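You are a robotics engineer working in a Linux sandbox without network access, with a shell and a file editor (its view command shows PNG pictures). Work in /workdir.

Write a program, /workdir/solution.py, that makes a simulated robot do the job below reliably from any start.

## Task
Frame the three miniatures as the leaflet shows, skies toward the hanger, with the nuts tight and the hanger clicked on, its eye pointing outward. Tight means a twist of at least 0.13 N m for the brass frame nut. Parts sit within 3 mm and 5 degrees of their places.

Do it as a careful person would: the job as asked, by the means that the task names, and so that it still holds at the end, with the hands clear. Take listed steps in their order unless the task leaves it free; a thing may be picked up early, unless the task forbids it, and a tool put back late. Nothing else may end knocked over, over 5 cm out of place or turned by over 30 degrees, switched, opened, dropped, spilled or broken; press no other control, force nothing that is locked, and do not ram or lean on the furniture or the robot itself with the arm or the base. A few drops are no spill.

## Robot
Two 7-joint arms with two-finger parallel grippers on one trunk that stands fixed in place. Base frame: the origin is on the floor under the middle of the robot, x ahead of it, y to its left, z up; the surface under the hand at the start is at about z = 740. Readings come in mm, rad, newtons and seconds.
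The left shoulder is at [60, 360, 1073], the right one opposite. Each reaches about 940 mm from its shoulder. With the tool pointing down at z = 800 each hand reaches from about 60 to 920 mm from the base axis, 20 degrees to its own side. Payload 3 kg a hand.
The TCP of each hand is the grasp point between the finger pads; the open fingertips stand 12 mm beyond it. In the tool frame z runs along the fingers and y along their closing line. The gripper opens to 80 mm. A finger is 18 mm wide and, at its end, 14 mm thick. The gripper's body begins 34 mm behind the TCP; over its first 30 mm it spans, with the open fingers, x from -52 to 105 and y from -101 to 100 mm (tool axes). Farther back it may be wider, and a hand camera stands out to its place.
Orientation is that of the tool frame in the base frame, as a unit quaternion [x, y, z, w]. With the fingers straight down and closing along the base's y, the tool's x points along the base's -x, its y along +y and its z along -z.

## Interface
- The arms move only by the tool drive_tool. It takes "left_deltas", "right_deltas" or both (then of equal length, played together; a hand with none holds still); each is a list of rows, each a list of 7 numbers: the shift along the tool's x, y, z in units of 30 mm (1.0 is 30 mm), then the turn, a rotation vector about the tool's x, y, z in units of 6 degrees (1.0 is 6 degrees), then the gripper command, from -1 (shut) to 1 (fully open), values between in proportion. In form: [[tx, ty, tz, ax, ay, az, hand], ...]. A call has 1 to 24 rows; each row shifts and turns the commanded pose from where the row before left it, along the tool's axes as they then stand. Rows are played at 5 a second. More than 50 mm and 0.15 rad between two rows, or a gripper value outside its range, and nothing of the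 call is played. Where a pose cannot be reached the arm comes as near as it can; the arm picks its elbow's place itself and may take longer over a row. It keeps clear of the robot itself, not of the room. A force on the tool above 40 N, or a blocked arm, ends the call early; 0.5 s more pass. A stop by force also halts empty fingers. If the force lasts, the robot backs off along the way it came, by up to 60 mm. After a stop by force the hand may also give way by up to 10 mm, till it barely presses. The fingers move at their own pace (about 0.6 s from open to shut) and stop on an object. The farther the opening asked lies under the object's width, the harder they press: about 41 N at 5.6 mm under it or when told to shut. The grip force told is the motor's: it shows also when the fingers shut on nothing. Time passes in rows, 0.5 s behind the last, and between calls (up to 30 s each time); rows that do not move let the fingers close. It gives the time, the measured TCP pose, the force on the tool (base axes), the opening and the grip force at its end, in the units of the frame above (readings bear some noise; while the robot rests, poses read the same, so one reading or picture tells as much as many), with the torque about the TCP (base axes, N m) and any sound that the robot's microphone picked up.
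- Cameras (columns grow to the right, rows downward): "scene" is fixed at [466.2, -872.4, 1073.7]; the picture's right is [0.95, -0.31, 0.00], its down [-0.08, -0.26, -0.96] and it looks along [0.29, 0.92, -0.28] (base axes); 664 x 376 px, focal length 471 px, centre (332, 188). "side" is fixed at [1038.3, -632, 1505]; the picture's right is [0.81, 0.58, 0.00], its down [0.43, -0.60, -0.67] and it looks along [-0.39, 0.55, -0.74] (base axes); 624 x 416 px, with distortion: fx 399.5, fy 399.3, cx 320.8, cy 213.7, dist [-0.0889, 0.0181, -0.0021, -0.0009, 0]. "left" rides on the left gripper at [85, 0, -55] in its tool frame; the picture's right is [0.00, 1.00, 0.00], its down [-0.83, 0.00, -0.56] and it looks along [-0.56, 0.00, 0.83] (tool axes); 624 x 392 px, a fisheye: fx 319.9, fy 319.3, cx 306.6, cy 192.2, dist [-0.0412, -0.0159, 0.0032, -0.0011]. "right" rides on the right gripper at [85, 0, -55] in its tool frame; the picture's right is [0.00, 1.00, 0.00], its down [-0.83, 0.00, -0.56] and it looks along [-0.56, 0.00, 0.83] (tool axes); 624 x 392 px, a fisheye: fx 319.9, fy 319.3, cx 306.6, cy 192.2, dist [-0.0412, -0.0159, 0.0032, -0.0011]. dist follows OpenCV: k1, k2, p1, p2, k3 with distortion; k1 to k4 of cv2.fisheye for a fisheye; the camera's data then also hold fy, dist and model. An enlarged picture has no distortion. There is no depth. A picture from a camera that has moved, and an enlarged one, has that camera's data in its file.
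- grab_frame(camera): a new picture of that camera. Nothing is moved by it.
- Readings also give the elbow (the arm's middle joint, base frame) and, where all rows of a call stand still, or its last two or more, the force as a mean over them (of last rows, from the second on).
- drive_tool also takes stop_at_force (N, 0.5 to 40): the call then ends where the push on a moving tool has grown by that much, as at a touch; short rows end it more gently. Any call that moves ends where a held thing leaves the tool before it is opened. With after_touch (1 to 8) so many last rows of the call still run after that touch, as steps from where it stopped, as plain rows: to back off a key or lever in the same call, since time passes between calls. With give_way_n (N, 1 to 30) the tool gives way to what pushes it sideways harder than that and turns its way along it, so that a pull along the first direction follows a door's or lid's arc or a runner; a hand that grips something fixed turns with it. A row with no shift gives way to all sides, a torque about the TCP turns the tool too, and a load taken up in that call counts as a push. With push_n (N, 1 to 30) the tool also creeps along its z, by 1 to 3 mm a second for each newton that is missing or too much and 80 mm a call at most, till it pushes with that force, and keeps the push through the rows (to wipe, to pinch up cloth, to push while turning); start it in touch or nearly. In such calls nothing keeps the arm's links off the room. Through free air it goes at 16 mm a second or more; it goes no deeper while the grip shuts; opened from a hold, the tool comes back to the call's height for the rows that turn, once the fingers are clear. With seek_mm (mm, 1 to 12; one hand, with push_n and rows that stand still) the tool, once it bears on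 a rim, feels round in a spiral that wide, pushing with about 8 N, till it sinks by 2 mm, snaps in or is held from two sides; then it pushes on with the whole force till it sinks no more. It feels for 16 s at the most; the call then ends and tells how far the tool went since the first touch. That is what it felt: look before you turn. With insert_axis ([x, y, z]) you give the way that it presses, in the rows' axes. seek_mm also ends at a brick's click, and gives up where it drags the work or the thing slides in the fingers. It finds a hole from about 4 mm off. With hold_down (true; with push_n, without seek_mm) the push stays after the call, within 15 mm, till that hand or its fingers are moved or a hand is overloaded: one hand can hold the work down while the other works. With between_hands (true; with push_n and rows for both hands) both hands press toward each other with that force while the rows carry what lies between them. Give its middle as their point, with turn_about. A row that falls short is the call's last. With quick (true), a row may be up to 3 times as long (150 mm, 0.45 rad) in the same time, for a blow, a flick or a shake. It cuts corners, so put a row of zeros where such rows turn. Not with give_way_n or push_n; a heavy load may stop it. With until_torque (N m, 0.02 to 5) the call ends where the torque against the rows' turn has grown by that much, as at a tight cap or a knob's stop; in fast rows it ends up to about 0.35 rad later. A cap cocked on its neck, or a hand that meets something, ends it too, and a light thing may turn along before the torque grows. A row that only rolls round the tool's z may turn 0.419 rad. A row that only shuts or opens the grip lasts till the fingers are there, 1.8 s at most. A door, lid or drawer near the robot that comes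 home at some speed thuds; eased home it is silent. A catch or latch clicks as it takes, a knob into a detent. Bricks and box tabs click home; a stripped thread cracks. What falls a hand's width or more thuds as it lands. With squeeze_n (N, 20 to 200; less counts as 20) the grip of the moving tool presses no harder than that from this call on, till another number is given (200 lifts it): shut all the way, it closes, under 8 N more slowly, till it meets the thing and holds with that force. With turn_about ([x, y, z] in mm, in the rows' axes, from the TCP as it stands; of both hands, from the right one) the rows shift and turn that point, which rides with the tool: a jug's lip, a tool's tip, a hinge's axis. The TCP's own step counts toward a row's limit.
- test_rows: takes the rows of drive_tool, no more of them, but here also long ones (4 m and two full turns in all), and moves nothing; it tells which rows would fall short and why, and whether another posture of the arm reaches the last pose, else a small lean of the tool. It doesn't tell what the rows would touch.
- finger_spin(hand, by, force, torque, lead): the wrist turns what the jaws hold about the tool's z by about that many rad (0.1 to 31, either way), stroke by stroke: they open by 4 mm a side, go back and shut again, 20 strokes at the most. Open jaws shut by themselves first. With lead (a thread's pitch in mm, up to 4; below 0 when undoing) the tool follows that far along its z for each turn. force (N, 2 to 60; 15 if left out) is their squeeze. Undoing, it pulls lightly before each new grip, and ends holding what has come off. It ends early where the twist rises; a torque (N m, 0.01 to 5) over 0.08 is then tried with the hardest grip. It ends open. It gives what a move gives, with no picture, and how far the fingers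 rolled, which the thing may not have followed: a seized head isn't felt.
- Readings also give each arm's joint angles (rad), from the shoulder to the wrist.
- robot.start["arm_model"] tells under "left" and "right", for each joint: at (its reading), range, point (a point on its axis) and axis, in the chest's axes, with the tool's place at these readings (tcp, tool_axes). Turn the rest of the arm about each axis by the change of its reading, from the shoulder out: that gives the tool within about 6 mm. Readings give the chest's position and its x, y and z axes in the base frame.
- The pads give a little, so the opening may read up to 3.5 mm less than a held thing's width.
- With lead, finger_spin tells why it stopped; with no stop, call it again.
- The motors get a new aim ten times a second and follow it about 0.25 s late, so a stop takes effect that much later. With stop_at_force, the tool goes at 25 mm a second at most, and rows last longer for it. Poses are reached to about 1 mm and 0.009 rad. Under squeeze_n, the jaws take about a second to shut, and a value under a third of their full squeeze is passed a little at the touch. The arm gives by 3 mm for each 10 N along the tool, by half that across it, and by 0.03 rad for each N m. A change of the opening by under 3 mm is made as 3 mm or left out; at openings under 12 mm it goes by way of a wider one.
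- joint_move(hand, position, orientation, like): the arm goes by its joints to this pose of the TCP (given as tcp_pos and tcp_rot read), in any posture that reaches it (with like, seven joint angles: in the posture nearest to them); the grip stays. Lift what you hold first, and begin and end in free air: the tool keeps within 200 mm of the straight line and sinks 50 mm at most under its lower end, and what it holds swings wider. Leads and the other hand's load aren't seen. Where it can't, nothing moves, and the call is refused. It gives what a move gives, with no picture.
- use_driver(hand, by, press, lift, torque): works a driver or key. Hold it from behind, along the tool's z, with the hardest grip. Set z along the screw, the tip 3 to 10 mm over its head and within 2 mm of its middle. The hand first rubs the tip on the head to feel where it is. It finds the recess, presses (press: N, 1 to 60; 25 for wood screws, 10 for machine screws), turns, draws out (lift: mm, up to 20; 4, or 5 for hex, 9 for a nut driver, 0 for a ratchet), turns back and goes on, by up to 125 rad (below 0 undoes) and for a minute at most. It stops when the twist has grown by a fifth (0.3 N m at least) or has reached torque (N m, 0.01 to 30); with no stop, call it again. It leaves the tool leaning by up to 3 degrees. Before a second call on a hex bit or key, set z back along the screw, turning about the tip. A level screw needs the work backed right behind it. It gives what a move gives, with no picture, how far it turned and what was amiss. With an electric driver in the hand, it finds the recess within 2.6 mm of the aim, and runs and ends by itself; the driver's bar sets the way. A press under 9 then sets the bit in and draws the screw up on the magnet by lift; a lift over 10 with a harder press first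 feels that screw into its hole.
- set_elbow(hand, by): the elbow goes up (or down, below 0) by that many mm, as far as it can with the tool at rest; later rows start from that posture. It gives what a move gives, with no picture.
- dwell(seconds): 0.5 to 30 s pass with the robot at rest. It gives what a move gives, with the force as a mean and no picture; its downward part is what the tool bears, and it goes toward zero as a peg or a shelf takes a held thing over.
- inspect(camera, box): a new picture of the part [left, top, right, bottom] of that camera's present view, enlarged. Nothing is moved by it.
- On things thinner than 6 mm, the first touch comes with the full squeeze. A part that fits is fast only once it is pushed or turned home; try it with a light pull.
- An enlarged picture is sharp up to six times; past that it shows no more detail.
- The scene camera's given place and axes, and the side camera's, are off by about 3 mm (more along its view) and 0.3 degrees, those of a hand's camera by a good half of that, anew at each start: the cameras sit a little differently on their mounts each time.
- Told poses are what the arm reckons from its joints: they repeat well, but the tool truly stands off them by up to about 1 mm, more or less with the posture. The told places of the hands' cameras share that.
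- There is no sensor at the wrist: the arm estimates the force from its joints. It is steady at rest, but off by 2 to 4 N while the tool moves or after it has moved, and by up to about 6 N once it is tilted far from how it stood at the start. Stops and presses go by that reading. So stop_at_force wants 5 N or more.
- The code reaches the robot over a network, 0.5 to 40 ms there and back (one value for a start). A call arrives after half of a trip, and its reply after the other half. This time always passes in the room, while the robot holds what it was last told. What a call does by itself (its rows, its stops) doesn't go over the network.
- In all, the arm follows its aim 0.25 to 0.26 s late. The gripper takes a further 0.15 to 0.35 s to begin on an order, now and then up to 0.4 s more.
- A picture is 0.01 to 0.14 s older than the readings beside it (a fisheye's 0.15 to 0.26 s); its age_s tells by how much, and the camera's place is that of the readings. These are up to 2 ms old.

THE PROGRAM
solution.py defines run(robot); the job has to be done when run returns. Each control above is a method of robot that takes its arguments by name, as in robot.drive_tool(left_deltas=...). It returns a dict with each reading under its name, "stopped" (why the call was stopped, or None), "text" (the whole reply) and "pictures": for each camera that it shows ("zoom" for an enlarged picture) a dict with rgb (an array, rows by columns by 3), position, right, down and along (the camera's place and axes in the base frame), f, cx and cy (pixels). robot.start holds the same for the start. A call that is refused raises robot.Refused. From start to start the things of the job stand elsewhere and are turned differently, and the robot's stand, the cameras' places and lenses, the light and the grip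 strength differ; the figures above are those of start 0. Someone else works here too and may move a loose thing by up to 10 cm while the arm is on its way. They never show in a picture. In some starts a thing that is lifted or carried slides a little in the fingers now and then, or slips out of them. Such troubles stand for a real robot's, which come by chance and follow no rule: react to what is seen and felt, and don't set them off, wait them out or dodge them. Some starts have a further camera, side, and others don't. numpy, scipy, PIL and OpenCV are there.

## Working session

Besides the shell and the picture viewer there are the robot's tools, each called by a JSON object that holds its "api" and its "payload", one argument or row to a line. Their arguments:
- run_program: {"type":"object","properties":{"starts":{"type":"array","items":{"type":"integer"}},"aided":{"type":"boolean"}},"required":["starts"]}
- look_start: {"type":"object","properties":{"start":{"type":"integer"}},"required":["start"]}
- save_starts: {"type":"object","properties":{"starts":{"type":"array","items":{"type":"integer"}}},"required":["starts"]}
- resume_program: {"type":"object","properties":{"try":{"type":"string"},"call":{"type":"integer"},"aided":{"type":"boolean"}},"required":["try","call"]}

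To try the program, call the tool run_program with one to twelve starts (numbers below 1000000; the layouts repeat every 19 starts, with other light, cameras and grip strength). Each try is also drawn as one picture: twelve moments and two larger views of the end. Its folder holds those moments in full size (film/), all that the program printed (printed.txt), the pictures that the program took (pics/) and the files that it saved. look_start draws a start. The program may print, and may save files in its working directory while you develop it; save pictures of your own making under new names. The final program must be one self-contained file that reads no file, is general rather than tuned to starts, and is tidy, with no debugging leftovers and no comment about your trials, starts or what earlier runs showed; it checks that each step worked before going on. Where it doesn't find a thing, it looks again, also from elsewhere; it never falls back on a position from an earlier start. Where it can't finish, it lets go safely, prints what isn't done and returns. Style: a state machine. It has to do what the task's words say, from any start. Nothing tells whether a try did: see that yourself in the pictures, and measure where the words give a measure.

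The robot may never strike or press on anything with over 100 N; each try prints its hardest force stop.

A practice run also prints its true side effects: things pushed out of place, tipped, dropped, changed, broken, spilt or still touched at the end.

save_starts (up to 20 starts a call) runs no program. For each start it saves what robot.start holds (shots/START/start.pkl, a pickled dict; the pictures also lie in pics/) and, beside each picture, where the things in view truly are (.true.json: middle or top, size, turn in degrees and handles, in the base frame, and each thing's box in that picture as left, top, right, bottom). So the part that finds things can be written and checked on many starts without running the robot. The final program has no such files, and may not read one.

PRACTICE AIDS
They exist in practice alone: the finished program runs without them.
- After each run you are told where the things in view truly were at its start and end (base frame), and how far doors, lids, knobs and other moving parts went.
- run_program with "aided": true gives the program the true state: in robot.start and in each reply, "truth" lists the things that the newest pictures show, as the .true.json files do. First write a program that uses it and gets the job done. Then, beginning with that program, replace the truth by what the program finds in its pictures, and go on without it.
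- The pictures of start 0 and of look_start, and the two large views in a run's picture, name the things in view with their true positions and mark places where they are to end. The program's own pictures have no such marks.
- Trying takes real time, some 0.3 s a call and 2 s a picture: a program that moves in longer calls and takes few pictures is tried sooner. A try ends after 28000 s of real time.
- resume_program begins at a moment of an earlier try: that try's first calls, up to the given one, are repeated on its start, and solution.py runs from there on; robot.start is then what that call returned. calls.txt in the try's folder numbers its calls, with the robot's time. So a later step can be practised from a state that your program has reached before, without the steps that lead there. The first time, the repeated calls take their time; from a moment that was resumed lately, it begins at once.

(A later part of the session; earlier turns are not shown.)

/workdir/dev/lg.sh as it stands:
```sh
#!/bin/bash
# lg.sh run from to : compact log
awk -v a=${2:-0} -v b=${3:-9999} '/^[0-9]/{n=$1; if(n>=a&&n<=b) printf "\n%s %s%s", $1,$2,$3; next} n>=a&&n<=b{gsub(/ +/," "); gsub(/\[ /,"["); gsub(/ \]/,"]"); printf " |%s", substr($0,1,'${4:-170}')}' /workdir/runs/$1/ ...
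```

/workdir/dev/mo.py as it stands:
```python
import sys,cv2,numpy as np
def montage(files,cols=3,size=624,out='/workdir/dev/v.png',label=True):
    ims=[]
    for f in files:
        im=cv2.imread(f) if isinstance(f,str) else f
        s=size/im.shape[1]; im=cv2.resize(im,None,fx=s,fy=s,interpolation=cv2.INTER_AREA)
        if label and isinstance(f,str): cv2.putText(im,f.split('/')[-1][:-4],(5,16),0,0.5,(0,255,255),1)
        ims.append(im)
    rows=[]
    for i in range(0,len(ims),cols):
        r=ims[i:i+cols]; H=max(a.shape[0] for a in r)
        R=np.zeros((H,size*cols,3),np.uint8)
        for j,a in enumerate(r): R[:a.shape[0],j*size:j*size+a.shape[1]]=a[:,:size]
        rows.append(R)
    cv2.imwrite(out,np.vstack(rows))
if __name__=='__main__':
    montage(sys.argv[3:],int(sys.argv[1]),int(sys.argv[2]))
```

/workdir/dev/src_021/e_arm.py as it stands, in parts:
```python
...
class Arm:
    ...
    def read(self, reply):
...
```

{"api": "run_program", "payload": {
  "starts": [0,1,2,4,5,7,9,10,13,15,17,18],
  "aided": true
}}

```text
start 0: the program ran to its end; ended at 2466 s after 771 calls; force stops 0; side effects: none; picture: runs/021_start0/film.png
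truly, at the start (base frame, mm): frame back middle [790.0, 0.0, 763.0], turned -90.0 degrees; pink dawn miniature middle [717.0, 325.0, 754.0], turned -89.0 degrees; cream spacer middle [602.0, 388.0, 754.0], turned -93.0 degrees; clear pane middle [827.0, 398.0, 753.0], turned -90.0 degrees; blue noon miniature middle [720.0, 241.0, 754.0], turned -87.0 degrees; cream spacer middle [603.0, 310.0, 754.0], turned -90.0 degrees; clear pane middle [829.0, 312.0, 753.0], turned -89.0 degrees; orange dusk miniature middle [715.0, 398.0, 754.0], turned -90.0 degrees; cream spacer middle [603.0, 228.0, 754.0], turned -92.0 degrees; clear pane middle [829.0, 220.0, 753.0], turned -83.0 degrees; short frame bar middle [792.0, -253.0, 748.0], turned -85.0 degrees; short frame bar middle [901.0, -304.0, 748.0], turned 5.0 degrees; short frame bar middle [725.0, -318.0, 748.0], turned -92.0 degrees; short frame bar middle [592.0, -352.0, 748.0], turned 179.0 degrees; long frame rail middle [562.0, 10.0, 745.0], turned -91.0 degrees; long frame rail middle [643.0, 20.0, 745.0], turned -95.0 degrees
truly, at the end (base frame, mm): frame back middle [680.0, 1.0, 763.0], turned -92.0 degrees; pink dawn miniature middle [668.0, 77.0, 754.0], turned -92.0 degrees; cream spacer middle [662.0, -75.0, 758.0], turned -92.0 degrees; clear pane middle [662.0, -75.0, 762.0], turned -92.0 degrees; blue noon miniature middle [665.0, 1.0, 754.0], turned -92.0 degrees; cream spacer middle [665.0, 1.0, 758.0], turned -92.0 degrees; clear pane middle [664.0, 1.0, 762.0], turned -92.0 degrees; orange dusk miniature middle [662.0, -75.0, 754.0], turned -92.0 degrees; cream spacer middle [668.0, 77.0, 759.0], turned -92.0 degrees; clear pane middle [667.0, 77.0, 762.0], turned -92.0 degrees; short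 frame bar middle [660.0, -113.0, 764.0], turned -92.0 degrees; short frame bar middle [670.0, 116.0, 764.0], turned -92.0 degrees; short frame bar middle [663.0, -36.0, 764.0], turned -92.0 degrees; short frame bar middle [666.0, 40.0, 764.0], turned 88.0 degrees; long frame rail middle [614.0, 4.0, 768.0], turned -92.0 degrees; long frame rail middle [715.0, 0.0, 770.0], turned -93.0 degrees
Setback: the blue miniature slipped out of the fingers.
Setback: the pane slipped out of the fingers.
Setback: the rail slipped out of the fingers.
Setback: the rail slipped out of the fingers.
The miniatures are framed, the nuts are tight and the hanger is on.

start 1: the program ran to its end; ended at 3011 s after 651 calls; force stops 0; side effects: none; picture: runs/021_start1/film.png
truly, at the start (base frame, mm): frame back middle [617.0, 174.0, 763.0], turned 107.0 degrees; pink dawn miniature middle [515.0, 460.0, 754.0], turned -90.0 degrees; cream spacer middle [400.0, 560.0, 754.0], turned -91.0 degrees; clear pane middle [628.0, 540.0, 753.0], turned -92.0 degrees; blue noon miniature middle [516.0, 384.0, 754.0], turned -95.0 degrees; cream spacer middle [403.0, 460.0, 754.0], turned -90.0 degrees; clear pane middle [627.0, 460.0, 753.0], turned -90.0 degrees; orange dusk miniature middle [515.0, 549.0, 754.0], turned -93.0 degrees; cream spacer middle [406.0, 370.0, 754.0], turned -90.0 degrees; clear pane middle [628.0, 374.0, 753.0], turned -94.0 degrees; short frame bar middle [534.0, -52.0, 748.0], turned -97.0 degrees; short frame bar middle [576.0, -131.0, 748.0], turned 108.0 degrees; short frame bar middle [595.0, -211.0, 748.0], turned 83.0 degrees; short frame bar middle [407.0, -328.0, 748.0], turned -98.0 degrees; long frame rail middle [367.0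, 65.0, 745.0], turned -79.0 degrees; long frame rail middle [451.0, 140.0, 745.0], turned -90.0 degrees
truly, at the end (base frame, mm): frame back middle [608.0, 175.0, 763.0], turned 106.0 degrees; pink dawn miniature middle [643.0, 106.0, 754.0], turned 106.0 degrees; cream spacer middle [644.0, 106.0, 759.0], turned -74.0 degrees; clear pane middle [644.0, 106.0, 762.0], turned -74.0 degrees; blue noon miniature middle [623.0, 179.0, 754.0], turned 106.0 degrees; cream spacer middle [623.0, 179.0, 759.0], turned -74.0 degrees; clear pane middle [623.0, 179.0, 762.0], turned -74.0 degrees; orange dusk miniature middle [603.0, 253.0, 754.0], turned 106.0 degrees; cream spacer middle [601.0, 253.0, 759.0], turned -74.0 degrees; clear pane middle [602.0, 252.0, 762.0], turned -74.0 degrees; short frame bar middle [592.0, 289.0, 764.0], turned -74.0 degrees; short frame bar middle [613.0, 216.0, 764.0], turned -74.0 degrees; short frame bar middle [654.0, 69.0, 764.0], turned 106.0 degrees; short frame bar middle [633.0, 143.0, 764.0], turned -74.0 degrees; long frame rail middle [672.0, 193.0, 769.0], turned -74.0 degrees; long frame rail middle [574.0, 165.0, 769.0], turned -74.0 degrees
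Setback: the spacer slipped out of the fingers.
Setback: the spacer is not where it was seen.
Setback: the spacer is not where it was seen.
Setback: the bar slipped out of the fingers.
Setback: the nut slipped out of the fingers.
Setback: the nut slipped out of the fingers.
Setback: the nut is not where it was seen.
Setback: the nut is not where it was seen.
CRASH RuntimeError('time cap')

start 2: the program ran to its end; ended at 889 s after 247 calls; force stops 0; side effects: frame rail1 is still touched; picture: runs/021_start2/film.png
truly, at the start (base frame, mm): frame back middle [835.0, 120.0, 763.0], turned 99.0 degrees; pink dawn miniature middle [715.0, 460.0, 754.0], turned -90.0 degrees; cream spacer middle [602.0, 534.0, 754.0], turned -91.0 degrees; clear pane middle [824.0, 560.0, 753.0], turned -87.0 degrees; blue noon miniature middle [715.0, 372.0, 754.0], turned -90.0 degrees; cream spacer middle [603.0, 460.0, 754.0], turned -90.0 degrees; clear pane middle [825.0, 480.0, 753.0], turned -86.0 degrees; orange dusk miniature middle [715.0, 548.0, 754.0], turned -90.0 degrees; cream spacer middle [601.0, 374.0, 754.0], turned -90.0 degrees; clear pane middle [826.0, 361.0, 753.0], turned -94.0 degrees; short frame bar middle [775.0, -61.0, 748.0], turned -90.0 degrees; short frame bar middle [797.0, -130.0, 748.0], turned -87.0 degrees; short frame bar middle [686.0, -336.0, 748.0], turned 77.0 degrees; short frame bar middle [848.0, -206.0, 748.0], turned -67.0 degrees; long frame rail middle [562.0, 15.0, 745.0], turned 91.0 degrees; long frame rail middle [636.0, 144.0, 745.0], turned -92.0 degrees
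truly, at the end (base frame, mm): frame back middle [761.0, 119.0, 763.0], turned 101.0 degrees; pink dawn miniature middle [790.0, 47.0, 754.0], turned 101.0 degrees; cream spacer middle [791.0, 48.0, 759.0], turned -79.0 degrees; clear pane middle [824.0, 560.0, 753.0], turned -87.0 degrees; blue noon miniature middle [775.0, 123.0, 754.0], turned 101.0 degrees; cream spacer middle [776.0, 123.0, 759.0], turned -79.0 degrees; clear pane middle [825.0, 480.0, 753.0], turned -86.0 degrees; orange dusk miniature middle [761.0, 197.0, 754.0], turned 102.0 degrees; cream spacer middle [761.0, 197.0, 759.0], turned -79.0 degrees; clear pane middle [812.0, 283.0, 757.0], turned 89.0 degrees; short frame bar middle [775.0, -61.0, 748.0], turned -90.0 degrees; short frame bar middle [797.0, -130.0, 748.0], turned -87.0 degrees; short frame bar middle [686.0, -336.0, 748.0], turned 77.0 degrees; short frame bar middle [848.0, -206.0, 748.0], turned -67.0 degrees; long frame rail middle [562.0, 15.0, 745.0], turned 91.0 degrees; long frame rail middle [636.0, 144.0, 775.0], turned -92.0 degrees
Setback: the spacer slipped out of the fingers.
Setback: the spacer slipped out of the fingers.
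Setback: the spacer slipped out of the fingers.
Setback: the pane slipped out of the fingers.
CRASH IndexError('list index out of range')

start 4: the program ran to its end; ended at 3254 s after 814 calls; force stops 0; side effects: none; picture: runs/021_start4/film.png
truly, at the start (base frame, mm): frame back middle [590.0, 200.0, 763.0], turned -90.0 degrees; pink dawn miniature middle [514.0, 519.0, 754.0], turned -87.0 degrees; cream spacer middle [403.0, 598.0, 754.0], turned -90.0 degrees; clear pane middle [627.0, 598.0, 753.0], turned -90.0 degrees; blue noon miniature middle [515.0, 422.0, 754.0], turned -90.0 degrees; cream spacer middle [398.0, 514.0, 754.0], turned -89.0 degrees; clear pane middle [629.0, 502.0, 753.0], turned -87.0 degrees; orange dusk miniature middle [511.0, 604.0, 754.0], turned -85.0 degrees; cream spacer middle [407.0, 410.0, 754.0], turned -89.0 degrees; clear pane middle [627.0, 413.0, 753.0], turned -89.0 degrees; short frame bar middle [585.0, -7.0, 748.0], turned -117.0 degrees; short frame bar middle [600.0, -78.0, 748.0], turned -91.0 degrees; short frame bar middle [768.0, -94.0, 748.0], turned 112.0 degrees; short frame bar middle [687.0, -166.0, 748.0], turned -91.0 degrees; long frame rail middle [346.0, 224.0, 745.0], turned -90.0 degrees; long frame rail middle [430.0, 215.0, 745.0], turned -90.0 degrees
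truly, at the end (base frame, mm): frame back middle [583.0, 196.0, 763.0], turned -91.0 degrees; pink dawn miniature middle [570.0, 273.0, 754.0], turned -91.0 degrees; cream spacer middle [567.0, 120.0, 759.0], turned -91.0 degrees; clear pane middle [567.0, 120.0, 762.0], turned -91.0 degrees; blue noon miniature middle [568.0, 197.0, 754.0], turned -91.0 degrees; cream spacer middle [568.0, 196.0, 759.0], turned 89.0 degrees; clear pane middle [569.0, 197.0, 762.0], turned -91.0 degrees; orange dusk miniature middle [567.0, 121.0, 754.0], turned -91.0 degrees; cream spacer middle [570.0, 273.0, 759.0], turned -91.0 degrees; clear pane middle [569.0, 272.0, 762.0], turned -91.0 degrees; short frame bar middle [570.0, 311.0, 764.0], turned -91.0 degrees; short frame bar middle [569.0, 234.0, 764.0], turned -91.0 degrees; short frame bar middle [568.0, 159.0, 764.0], turned -91.0 degrees; short frame bar middle [567.0, 83.0, 764.0], turned -91.0 degrees; long frame rail middle [619.0, 195.0, 769.0], turned -91.0 degrees; long frame rail middle [518.0, 197.0, 769.0], turned -91.0 degrees
Setback: the spacer slipped out of the fingers.
Setback: the spacer is not where it was seen.
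Setback: the spacer slipped out of the fingers.
Setback: the bar slipped out of the fingers.
Setback: the bar slipped out of the fingers.
Setback: the fingers landed on something beside the bar.
Setback: the nut slipped out of the fingers.
Setback: the nut slipped out of the fingers.
Setback: the fingers landed on something beside the nut.
The miniatures are framed, the nuts are tight and the hanger is on.

start 5: the program ran to its end; ended at 2555 s after 732 calls; force stops 0; side effects: none; picture: runs/021_start5/film.png
truly, at the start (base frame, mm): frame back middle [690.0, 100.0, 763.0], turned -90.0 degrees; pink dawn miniature middle [615.0, 410.0, 754.0], turned -90.0 degrees; cream spacer middle [504.0, 484.0, 754.0], turned -93.0 degrees; clear pane middle [727.0, 490.0, 753.0], turned -90.0 degrees; blue noon miniature middle [615.0, 322.0, 754.0], turned -90.0 degrees; cream spacer middle [503.0, 410.0, 754.0], turned -90.0 degrees; clear pane middle [727.0, 410.0, 753.0], turned -90.0 degrees; orange dusk miniature middle [615.0, 498.0, 754.0], turned -90.0 degrees; cream spacer middle [498.0, 331.0, 754.0], turned -91.0 degrees; clear pane middle [726.0, 322.0, 753.0], turned -90.0 degrees; short frame bar middle [704.0, -116.0, 748.0], turned -74.0 degrees; short frame bar middle [799.0, -239.0, 748.0], turned -97.0 degrees; short frame bar middle [580.0, -206.0, 748.0], turned 3.0 degrees; short frame bar middle [608.0, -350.0, 748.0], turned 75.0 degrees; long frame rail middle [487.0, 82.0, 745.0], turned -87.0 degrees; long frame rail middle [540.0, 95.0, 745.0], turned -90.0 degrees
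truly, at the end (base frame, mm): frame back middle [680.0, 99.0, 763.0], turned -89.0 degrees; pink dawn miniature middle [664.0, 175.0, 754.0], turned -89.0 degrees; cream spacer middle [667.0, 23.0, 759.0], turned -89.0 degrees; clear pane middle [667.0, 23.0, 762.0], turned -89.0 degrees; blue noon miniature middle [665.0, 99.0, 754.0], turned -89.0 degrees; cream spacer middle [665.0, 99.0, 759.0], turned -89.0 degrees; clear pane middle [666.0, 99.0, 762.0], turned -89.0 degrees; orange dusk miniature middle [667.0, 23.0, 754.0], turned -89.0 degrees; cream spacer middle [663.0, 175.0, 759.0], turned -89.0 degrees; clear pane middle [664.0, 175.0, 762.0], turned -89.0 degrees; short frame bar middle [668.0, -15.0, 764.0], turned -89.0 degrees; short frame bar middle [666.0, 61.0, 764.0], turned -89.0 degrees; short frame bar middle [663.0, 213.0, 764.0], turned -89.0 degrees; short frame bar middle [664.0, 137.0, 764.0], turned 91.0 degrees; long frame rail middle [717.0, 99.0, 769.0], turned -89.0 degrees; long frame rail middle [614.0, 99.0, 769.0], turned -89.0 degrees
Setback: the orange miniature slipped out of the fingers.
Setback: the spacer slipped out of the fingers.
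Setback: the spacer slipped out of the fingers.
Setback: the pane slipped out of the fingers.
Setback: the bar slipped out of the fingers.
Setback: the fingers did not close on the bar.
Setback: the nut slipped out of the fingers.
The miniatures are framed, the nuts are tight and the hanger is on.

start 7: the program ran to its end; ended at 2064 s after 719 calls; force stops 0; side effects: none; picture: runs/021_start7/film.png
truly, at the start (base frame, mm): frame back middle [790.0, 50.0, 763.0], turned -90.0 degrees; pink dawn miniature middle [715.0, 360.0, 754.0], turned -90.0 degrees; cream spacer middle [606.0, 433.0, 754.0], turned -92.0 degrees; clear pane middle [824.0, 435.0, 753.0], turned -92.0 degrees; blue noon miniature middle [715.0, 272.0, 754.0], turned -90.0 degrees; cream spacer middle [601.0, 347.0, 754.0], turned -93.0 degrees; clear pane middle [829.0, 355.0, 753.0], turned -86.0 degrees; orange dusk miniature middle [715.0, 448.0, 754.0], turned -90.0 degrees; cream spacer middle [604.0, 257.0, 754.0], turned -91.0 degrees; clear pane middle [827.0, 272.0, 753.0], turned -90.0 degrees; short frame bar middle [813.0, -171.0, 748.0], turned -85.0 degrees; short frame bar middle [627.0, -417.0, 748.0], turned 87.0 degrees; short frame bar middle [912.0, -248.0, 748.0], turned -97.0 degrees; short frame bar middle [889.0, -402.0, 748.0], turned -85.0 degrees; long frame rail middle [586.0, 32.0, 745.0], turned -93.0 degrees; long frame rail middle [647.0, 59.0, 745.0], turned -89.0 degrees
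truly, at the end (base frame, mm): frame back middle [698.0, 47.0, 763.0], turned -88.0 degrees; pink dawn miniature middle [679.0, 122.0, 754.0], turned -88.0 degrees; cream spacer middle [686.0, -30.0, 759.0], turned -88.0 degrees; clear pane middle [686.0, -30.0, 762.0], turned -88.0 degrees; blue noon miniature middle [682.0, 46.0, 754.0], turned -88.0 degrees; cream spacer middle [682.0, 46.0, 759.0], turned -88.0 degrees; clear pane middle [682.0, 46.0, 762.0], turned -88.0 degrees; orange dusk miniature middle [686.0, -30.0, 754.0], turned -88.0 degrees; cream spacer middle [679.0, 122.0, 759.0], turned -88.0 degrees; clear pane middle [679.0, 122.0, 762.0], turned -88.0 degrees; short frame bar middle [687.0, -68.0, 764.0], turned -88.0 degrees; short frame bar middle [684.0, 8.0, 764.0], turned 92.0 degrees; short frame bar middle [678.0, 159.0, 764.0], turned 92.0 degrees; short frame bar middle [681.0, 84.0, 764.0], turned -88.0 degrees; long frame rail middle [734.0, 48.0, 769.0], turned -88.0 degrees; long frame rail middle [631.0, 45.0, 769.0], turned -87.0 degrees
Setback: the nut slipped out of the fingers.
The miniatures are framed, the nuts are tight and the hanger is on.

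start 9: the program ran to its end; ended at 2537 s after 777 calls; force stops 0; side effects: none; picture: runs/021_start9/film.png
truly, at the start (base frame, mm): frame back middle [789.0, 80.0, 763.0], turned -96.0 degrees; pink dawn miniature middle [661.0, 355.0, 754.0], turned -90.0 degrees; cream spacer middle [553.0, 448.0, 754.0], turned -90.0 degrees; clear pane middle [776.0, 463.0, 753.0], turned -90.0 degrees; blue noon miniature middle [664.0, 279.0, 754.0], turned -86.0 degrees; cream spacer middle [557.0, 360.0, 754.0], turned -88.0 degrees; clear pane middle [775.0, 374.0, 753.0], turned -89.0 degrees; orange dusk miniature middle [668.0, 457.0, 754.0], turned -89.0 degrees; cream spacer middle [553.0, 272.0, 754.0], turned -90.0 degrees; clear pane middle [777.0, 272.0, 753.0], turned -90.0 degrees; short frame bar middle [837.0, -127.0, 748.0], turned 111.0 degrees; short frame bar middle [718.0, -170.0, 748.0], turned 6.0 degrees; short frame bar middle [702.0, -318.0, 748.0], turned -84.0 degrees; short frame bar middle [706.0, -446.0, 748.0], turned -60.0 degrees; long frame rail middle [511.0, 37.0, 745.0], turned -87.0 degrees; long frame rail middle [580.0, 71.0, 745.0], turned -84.0 degrees
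truly, at the end (base frame, mm): frame back middle [702.0, 79.0, 763.0], turned -96.0 degrees; pink dawn miniature middle [695.0, 156.0, 754.0], turned -96.0 degrees; cream spacer middle [679.0, 5.0, 759.0], turned -96.0 degrees; clear pane middle [679.0, 5.0, 762.0], turned -96.0 degrees; blue noon miniature middle [687.0, 81.0, 754.0], turned -96.0 degrees; cream spacer middle [687.0, 81.0, 759.0], turned -96.0 degrees; clear pane middle [688.0, 81.0, 762.0], turned -96.0 degrees; orange dusk miniature middle [679.0, 6.0, 754.0], turned -96.0 degrees; cream spacer middle [694.0, 156.0, 759.0], turned -96.0 degrees; clear pane middle [695.0, 156.0, 762.0], turned -96.0 degrees; short frame bar middle [684.0, 43.0, 764.0], turned 84.0 degrees; short frame bar middle [676.0, -32.0, 764.0], turned -96.0 degrees; short frame bar middle [691.0, 119.0, 764.0], turned -96.0 degrees; short frame bar middle [699.0, 194.0, 764.0], turned 84.0 degrees; long frame rail middle [738.0, 75.0, 769.0], turned -96.0 degrees; long frame rail middle [637.0, 86.0, 769.0], turned -96.0 degrees
Setback: the orange miniature slipped out of the fingers.
Setback: the spacer slipped out of the fingers.
Setback: the bar slipped out of the fingers.
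Setback: the rail slipped out of the fingers.
Setback: the nut slipped out of the fingers.
The miniatures are framed, the nuts are tight and the hanger is on.

start 10: the program ran to its end; ended at 2171 s after 677 calls; force stops 0; side effects: none; picture: runs/021_start10/film.png
truly, at the start (base frame, mm): frame back middle [754.0, 68.0, 763.0], turned 102.0 degrees; pink dawn miniature middle [661.0, 357.0, 754.0], turned -88.0 degrees; cream spacer middle [557.0, 437.0, 754.0], turned -88.0 degrees; clear pane middle [776.0, 436.0, 753.0], turned -93.0 degrees; blue noon miniature middle [665.0, 275.0, 754.0], turned -84.0 degrees; cream spacer middle [553.0, 360.0, 754.0], turned -90.0 degrees; clear pane middle [777.0, 349.0, 753.0], turned -96.0 degrees; orange dusk miniature middle [665.0, 437.0, 754.0], turned -97.0 degrees; cream spacer middle [553.0, 272.0, 754.0], turned -90.0 degrees; clear pane middle [777.0, 272.0, 753.0], turned -90.0 degrees; short frame bar middle [787.0, -167.0, 748.0], turned 73.0 degrees; short frame bar middle [738.0, -234.0, 748.0], turned -87.0 degrees; short frame bar middle [759.0, -282.0, 748.0], turned -90.0 degrees; short frame bar middle [762.0, -395.0, 748.0], turned -147.0 degrees; long frame rail middle [528.0, 55.0, 745.0], turned -90.0 degrees; long frame rail middle [593.0, 54.0, 745.0], turned -91.0 degrees
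truly, at the end (base frame, mm): frame back middle [664.0, 67.0, 763.0], turned 102.0 degrees; pink dawn miniature middle [695.0, -5.0, 754.0], turned 102.0 degrees; cream spacer middle [695.0, -5.0, 759.0], turned -78.0 degrees; clear pane middle [695.0, -5.0, 762.0], turned -78.0 degrees; blue noon miniature middle [679.0, 70.0, 754.0], turned 102.0 degrees; cream spacer middle [679.0, 69.0, 759.0], turned -78.0 degrees; clear pane middle [679.0, 70.0, 762.0], turned -78.0 degrees; orange dusk miniature middle [663.0, 145.0, 754.0], turned 102.0 degrees; cream spacer middle [663.0, 144.0, 759.0], turned -78.0 degrees; clear pane middle [663.0, 144.0, 762.0], turned -78.0 degrees; short frame bar middle [702.0, -42.0, 764.0], turned 102.0 degrees; short frame bar middle [686.0, 33.0, 764.0], turned -78.0 degrees; short frame bar middle [671.0, 107.0, 764.0], turned -78.0 degrees; short frame bar middle [656.0, 181.0, 764.0], turned -78.0 degrees; long frame rail middle [729.0, 80.0, 769.0], turned -78.0 degrees; long frame rail middle [629.0, 58.0, 769.0], turned -78.0 degrees
Setback: the pink miniature slipped out of the fingers.
Setback: the blue miniature slipped out of the fingers.
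Setback: the hanger slipped out of the fingers.
The miniatures are framed, the nuts are tight and the hanger is on.

start 13: the program ran to its end; ended at 2955 s after 792 calls; force stops 0; side effects: none; picture: runs/021_start13/film.png
truly, at the start (base frame, mm): frame back middle [640.0, 200.0, 763.0], turned -90.0 degrees; pink dawn miniature middle [565.0, 510.0, 754.0], turned -90.0 degrees; cream spacer middle [453.0, 598.0, 754.0], turned -90.0 degrees; clear pane middle [677.0, 598.0, 753.0], turned -90.0 degrees; blue noon miniature middle [565.0, 422.0, 754.0], turned -90.0 degrees; cream spacer middle [455.0, 511.0, 754.0], turned -89.0 degrees; clear pane middle [677.0, 517.0, 753.0], turned -87.0 degrees; orange dusk miniature middle [565.0, 598.0, 754.0], turned -90.0 degrees; cream spacer middle [453.0, 422.0, 754.0], turned -90.0 degrees; clear pane middle [681.0, 443.0, 753.0], turned -91.0 degrees; short frame bar middle [479.0, -14.0, 748.0], turned 70.0 degrees; short frame bar middle [603.0, -77.0, 748.0], turned -90.0 degrees; short frame bar middle [619.0, -161.0, 748.0], turned -85.0 degrees; short frame bar middle [775.0, 38.0, 748.0], turned -12.0 degrees; long frame rail middle [413.0, 190.0, 745.0], turned -86.0 degrees; long frame rail middle [491.0, 220.0, 745.0], turned -93.0 degrees
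truly, at the end (base frame, mm): frame back middle [626.0, 202.0, 763.0], turned -92.0 degrees; pink dawn miniature middle [613.0, 278.0, 754.0], turned -92.0 degrees; cream spacer middle [608.0, 126.0, 759.0], turned 88.0 degrees; clear pane middle [608.0, 127.0, 762.0], turned -92.0 degrees; blue noon miniature middle [610.0, 202.0, 754.0], turned -92.0 degrees; cream spacer middle [610.0, 202.0, 759.0], turned -92.0 degrees; clear pane middle [610.0, 203.0, 762.0], turned -92.0 degrees; orange dusk miniature middle [608.0, 127.0, 754.0], turned -92.0 degrees; cream spacer middle [613.0, 278.0, 759.0], turned -92.0 degrees; clear pane middle [612.0, 278.0, 762.0], turned -92.0 degrees; short frame bar middle [614.0, 316.0, 764.0], turned 88.0 degrees; short frame bar middle [611.0, 240.0, 764.0], turned -92.0 degrees; short frame bar middle [607.0, 89.0, 764.0], turned -92.0 degrees; short frame bar middle [609.0, 165.0, 764.0], turned 88.0 degrees; long frame rail middle [662.0, 200.0, 769.0], turned -92.0 degrees; long frame rail middle [560.0, 204.0, 769.0], turned -92.0 degrees
Setback: the spacer slipped out of the fingers.
Setback: the nut slipped out of the fingers.
Setback: the nut slipped out of the fingers.
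Setback: the hanger does not sit right.
The miniatures are framed, the nuts are tight and the hanger is on.

start 15: the program ran to its end; ended at 587 s after 207 calls; force stops 0; side effects: frame rail1 is still touched; picture: runs/021_start15/film.png
truly, at the start (base frame, mm): frame back middle [690.0, 0.0, 763.0], turned -90.0 degrees; pink dawn miniature middle [615.0, 310.0, 754.0], turned -90.0 degrees; cream spacer middle [503.0, 398.0, 754.0], turned -90.0 degrees; clear pane middle [727.0, 398.0, 753.0], turned -90.0 degrees; blue noon miniature middle [615.0, 222.0, 754.0], turned -90.0 degrees; cream spacer middle [504.0, 301.0, 754.0], turned -89.0 degrees; clear pane middle [727.0, 305.0, 753.0], turned -87.0 degrees; orange dusk miniature middle [617.0, 391.0, 754.0], turned -91.0 degrees; cream spacer middle [503.0, 222.0, 754.0], turned -90.0 degrees; clear pane middle [727.0, 222.0, 753.0], turned -90.0 degrees; short frame bar middle [836.0, -261.0, 748.0], turned -86.0 degrees; short frame bar middle [515.0, -442.0, 748.0], turned -77.0 degrees; short frame bar middle [685.0, -309.0, 748.0], turned -90.0 degrees; short frame bar middle [790.0, -374.0, 748.0], turned -96.0 degrees; long frame rail middle [467.0, -1.0, 745.0], turned -84.0 degrees; long frame rail middle [560.0, 41.0, 745.0], turned 93.0 degrees
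truly, at the end (base frame, mm): frame back middle [690.0, 0.0, 763.0], turned -90.0 degrees; pink dawn miniature middle [675.0, 76.0, 754.0], turned -90.0 degrees; cream spacer middle [676.0, -76.0, 759.0], turned -90.0 degrees; clear pane middle [727.0, 398.0, 753.0], turned -90.0 degrees; blue noon miniature middle [676.0, 0.0, 754.0], turned -90.0 degrees; cream spacer middle [675.0, 0.0, 759.0], turned -90.0 degrees; clear pane middle [727.0, 305.0, 753.0], turned -87.0 degrees; orange dusk miniature middle [676.0, -76.0, 754.0], turned -90.0 degrees; cream spacer middle [675.0, 76.0, 759.0], turned -90.0 degrees; clear pane middle [708.0, 178.0, 752.0], turned -71.0 degrees; short frame bar middle [836.0, -261.0, 748.0], turned -86.0 degrees; short frame bar middle [515.0, -442.0, 748.0], turned -77.0 degrees; short frame bar middle [685.0, -309.0, 748.0], turned -90.0 degrees; short frame bar middle [790.0, -374.0, 748.0], turned -96.0 degrees; long frame rail middle [467.0, -1.0, 745.0], turned -84.0 degrees; long frame rail middle [559.0, 41.0, 775.0], turned 93.0 degrees
Setback: the pink miniature slipped out of the fingers.
Setback: the spacer slipped out of the fingers.
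Setback: the pane slipped out of the fingers.
Setback: the fingers landed on something beside the pane.
CRASH IndexError('list index out of range')

start 17: the program ran to its end; ended at 3757 s after 1192 calls; force stops 1, the hardest at 40 N; side effects: none; picture: runs/021_start17/film.png
truly, at the start (base frame, mm): frame back middle [751.0, 25.0, 763.0], turned -91.0 degrees; pink dawn miniature middle [614.0, 303.0, 754.0], turned -85.0 degrees; cream spacer middle [502.0, 393.0, 754.0], turned -90.0 degrees; clear pane middle [725.0, 399.0, 753.0], turned -89.0 degrees; blue noon miniature middle [618.0, 216.0, 754.0], turned -92.0 degrees; cream spacer middle [501.0, 308.0, 754.0], turned -87.0 degrees; clear pane middle [730.0, 300.0, 753.0], turned -93.0 degrees; orange dusk miniature middle [615.0, 398.0, 754.0], turned -90.0 degrees; cream spacer middle [503.0, 222.0, 754.0], turned -90.0 degrees; clear pane middle [726.0, 221.0, 753.0], turned -94.0 degrees; short frame bar middle [709.0, -345.0, 748.0], turned -151.0 degrees; short frame bar middle [573.0, -500.0, 748.0], turned 126.0 degrees; short frame bar middle [550.0, -289.0, 748.0], turned -114.0 degrees; short frame bar middle [795.0, -502.0, 748.0], turned -112.0 degrees; long frame rail middle [454.0, 0.0, 745.0], turned -91.0 degrees; long frame rail middle [514.0, 14.0, 745.0], turned -90.0 degrees
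truly, at the end (base frame, mm): frame back middle [681.0, 25.0, 763.0], turned -90.0 degrees; pink dawn miniature middle [665.0, 100.0, 754.0], turned -90.0 degrees; cream spacer middle [666.0, 25.0, 759.0], turned -89.0 degrees; clear pane middle [667.0, -51.0, 762.0], turned -90.0 degrees; blue noon miniature middle [666.0, 24.0, 754.0], turned -89.0 degrees; cream spacer middle [667.0, -51.0, 759.0], turned 91.0 degrees; clear pane middle [666.0, 25.0, 762.0], turned -89.0 degrees; orange dusk miniature middle [667.0, -51.0, 754.0], turned -89.0 degrees; cream spacer middle [666.0, 100.0, 759.0], turned -90.0 degrees; clear pane middle [665.0, 101.0, 762.0], turned -90.0 degrees; short frame bar middle [666.0, -12.0, 764.0], turned 90.0 degrees; short frame bar middle [665.0, 139.0, 764.0], turned 90.0 degrees; short frame bar middle [666.0, -89.0, 764.0], turned -90.0 degrees; short frame bar middle [665.0, 64.0, 764.0], turned -90.0 degrees; long frame rail middle [717.0, 25.0, 769.0], turned -90.0 degrees; long frame rail middle [615.0, 26.0, 769.0], turned -90.0 degrees
Setback: the spacer slipped out of the fingers.
Setback: the pane slipped out of the fingers.
Setback: the pane slipped out of the fingers.
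Setback: the pane slipped out of the fingers.
Setback: the rail slipped out of the fingers.
Setback: the rail slipped out of the fingers.
Setback: the rail slipped out of the fingers.
Setback: the nut slipped out of the fingers.
CRASH RuntimeError('time cap')

start 18: the program ran to its end; ended at 2245 s after 693 calls; force stops 0; side effects: none; picture: runs/021_start18/film.png
truly, at the start (base frame, mm): frame back middle [740.0, 50.0, 763.0], turned -90.0 degrees; pink dawn miniature middle [665.0, 352.0, 754.0], turned -83.0 degrees; cream spacer middle [553.0, 448.0, 754.0], turned -90.0 degrees; clear pane middle [777.0, 448.0, 753.0], turned -90.0 degrees; blue noon miniature middle [665.0, 272.0, 754.0], turned -90.0 degrees; cream spacer middle [551.0, 374.0, 754.0], turned -88.0 degrees; clear pane middle [777.0, 360.0, 753.0], turned -90.0 degrees; orange dusk miniature middle [665.0, 448.0, 754.0], turned -90.0 degrees; cream spacer middle [556.0, 273.0, 754.0], turned -86.0 degrees; clear pane middle [777.0, 272.0, 753.0], turned -90.0 degrees; short frame bar middle [594.0, -359.0, 748.0], turned 118.0 degrees; short frame bar middle [806.0, -160.0, 748.0], turned 87.0 degrees; short frame bar middle [770.0, -461.0, 748.0], turned 176.0 degrees; short frame bar middle [853.0, -321.0, 748.0], turned -10.0 degrees; long frame rail middle [537.0, -153.0, 745.0], turned -88.0 degrees; long frame rail middle [593.0, 64.0, 745.0], turned -89.0 degrees
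truly, at the end (base frame, mm): frame back middle [698.0, 49.0, 763.0], turned -88.0 degrees; pink dawn miniature middle [681.0, 124.0, 754.0], turned -88.0 degrees; cream spacer middle [685.0, -27.0, 759.0], turned -88.0 degrees; clear pane middle [686.0, -27.0, 762.0], turned -88.0 degrees; blue noon miniature middle [684.0, 48.0, 754.0], turned -88.0 degrees; cream spacer middle [684.0, 49.0, 759.0], turned -88.0 degrees; clear pane middle [684.0, 49.0, 762.0], turned -88.0 degrees; orange dusk miniature middle [686.0, -28.0, 754.0], turned -88.0 degrees; cream spacer middle [681.0, 125.0, 759.0], turned -88.0 degrees; clear pane middle [681.0, 125.0, 762.0], turned -88.0 degrees; short frame bar middle [685.0, 11.0, 764.0], turned 92.0 degrees; short frame bar middle [687.0, -65.0, 764.0], turned 92.0 degrees; short frame bar middle [680.0, 163.0, 764.0], turned 92.0 degrees; short frame bar middle [682.0, 87.0, 764.0], turned -88.0 degrees; long frame rail middle [735.0, 50.0, 769.0], turned -88.0 degrees; long frame rail middle [632.0, 47.0, 769.0], turned -88.0 degrees
Setback: the pane slipped out of the fingers.
Setback: the rail slipped out of the fingers.
Setback: the nut slipped out of the fingers.
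The miniatures are framed, the nuts are tight and the hanger is on.
```

```bash
cd /workdir; tail -8 runs/021_start2/log.txt | cut -c1-200; for r in runs/021_start*; do echo -n "$(basename $r) $(grep '^[0-9]' $r/log.txt | tail -1 | cut -d' ' -f1,3-); "; done; echo; for a in "021_start2 232 250" "021_start15 180 210"; do echo "== $a"; dev/lg.sh $a 100 | grep -v '^[0-9]* carry' | sed 's/| settle[^|]*//' | cut -c1-330; done; grep -n "SETBACK\|INJECT" runs/021_start17/log.txt | cut -c1-70 | tr '\n' ';'; grep -n "SETBACK\|INJECT" runs/021_start1/log.txt | cut -c1-70 | tr '\n' ';'
cat > /tmp/g.py <<'EOF'
exec(open('/workdir/dev/x.py').read())
ims=[]
for s in (0,1,2,4):
    for k in ('20','21','60','61'): ims.append(cv2.imread(f'/workdir/runs/021_start{s}/leaf{k}.png'))
print(ims[0].shape); montage(ims,4,450)
EOF
OMP_NUM_THREADS=1 python3 -W ignore /tmp/g.py
```

```text
  File "solution.py", line 1765, in carry
    seating = self.planner.seating(self.arm, grip, self.steps_for(load.kind), spare=8)
  File "solution.py", line 1401, in seating
    stray = next((thing for thing in self.scene.loose if thing.astray and thing.kind is steps[0][0]), None)
  File "solution.py", line 1401, in <genexpr>
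    stray = next((thing for thing in self.scene.loose if thing.astray and thing.kind is steps[0][0]), None)
                                                                                        ~~~~~^^^
IndexError: list index out of range
021_start0 763 [20] t=2458 real=4845; 021_start1 647 [17] t=3008 real=6379; 021_start10 670 [20] t=2164 real=3959; 021_start13 785 [20] t=2949 real=6007; 021_start15 203 [6] t=588 real=1682; 021_start17 1188 [19] t=3754 real=6506; 021_start18 685 [20] t=2235 real=4393; 021_start2 243 [6] t=889 real=2927; 021_start4 807 [20] t=3247 real=6212; 021_start5 725 [20] t=2548 real=5251; 021_start7 711 [20] t=2055 real=3326; 021_start9 770 [20] t=2530 real=4874; 
== 021_start2 232 250
233 seek[6] | frame 0.9 [-0.45 0.03] 741.09 [-0.32 -0.04] -168.45 | examine pane 1.06 [-0.63 -0.9 -1.03] [811.33 283.25 755.68] 29.43
236 plan[6] | pick left rail [635.6 143.85 752.46] -91.69 0.0 538.82 0.8 None
236 look[6] | examine rail 0.9 [-0.12 -0.51 2.15] [636.11 143.71 739.71] 1.86
238 grasp[6] | grasp 42 [-0.33 -0. -0.] 
== 021_start15 180 210
183 seek[6] | frame 0.98 [0.32 -0.46] 742.1 [0.08 -0.2] -0.16 | examine pane 1.12 [-0.41 0.01 -0.35] [708.41 177.47 750.08] 17.18
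186 plan[6] | pick left pane [731.53 184.07 755.68] 23.27 15.09 660.48 0.8 None
186 look[6] | examine pane 1.18 [0.27 -0.59 -0.02] [707.98 177.92 750.24] 17.16
188 grasp[6] | grasp 65.0 [-0.01 0.12 5.09] stopped in row 9 (le | SETBACK the fingers landed on something beside the pane
192 seek[6] | frame 0.98 [-0.82 0.41] 742.35 [-0.04 -0.] -0.14 | examine pane 1.1 [-0.11 0.02 0.05] [707.35 177.99 750.77] 17.17
195 plan[6] | pick left rail [559.45 40.76 755.43] -86.5 0.0 516.6 0.8 None
195 look[6] | examine rail 0.9 [0.17 -0.35 -0.6] [559.79 40.95 739.92] 0.64
197 grasp[6] | grasp 33.5 [0.15 -0.7 -0.12] 
97:   INJECT spacer;98:   SETBACK the spacer slipped out of the fingers;169:   SETBACK the pane slipped out of the fingers;188:   INJECT pane;189:   SETBACK the pane slipped out of the fingers;252:   INJECT pane;253:   SETBACK the pane slipped out of the fingers;389:   INJECT rail;390:   SETBACK the rail slipped out of the fingers;475:   INJECT rail;476:   SETBACK the rail slipped out of the fingers;536:   SETBACK the rail slipped out of the fingers;824:   SETBACK the nut slipped out of the fingers;103:   INJECT spacer;104:   SETBACK the spacer slipped out of the fingers;115:   SETBACK the spacer is not where it was seen;150:   SETBACK the spacer is not where it was seen;305:   INJECT bar;306:   SETBACK the bar slipped out of the fingers;426:   INJECT nut;427:   SETBACK the nut slipped out of the fingers;503:   INJECT nut;504:   SETBACK the nut slipped out of the fingers;513:   SETBACK the nut is not where it was seen;523:   SETBACK the nut is not where it was seen;(624, 624, 3)
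```

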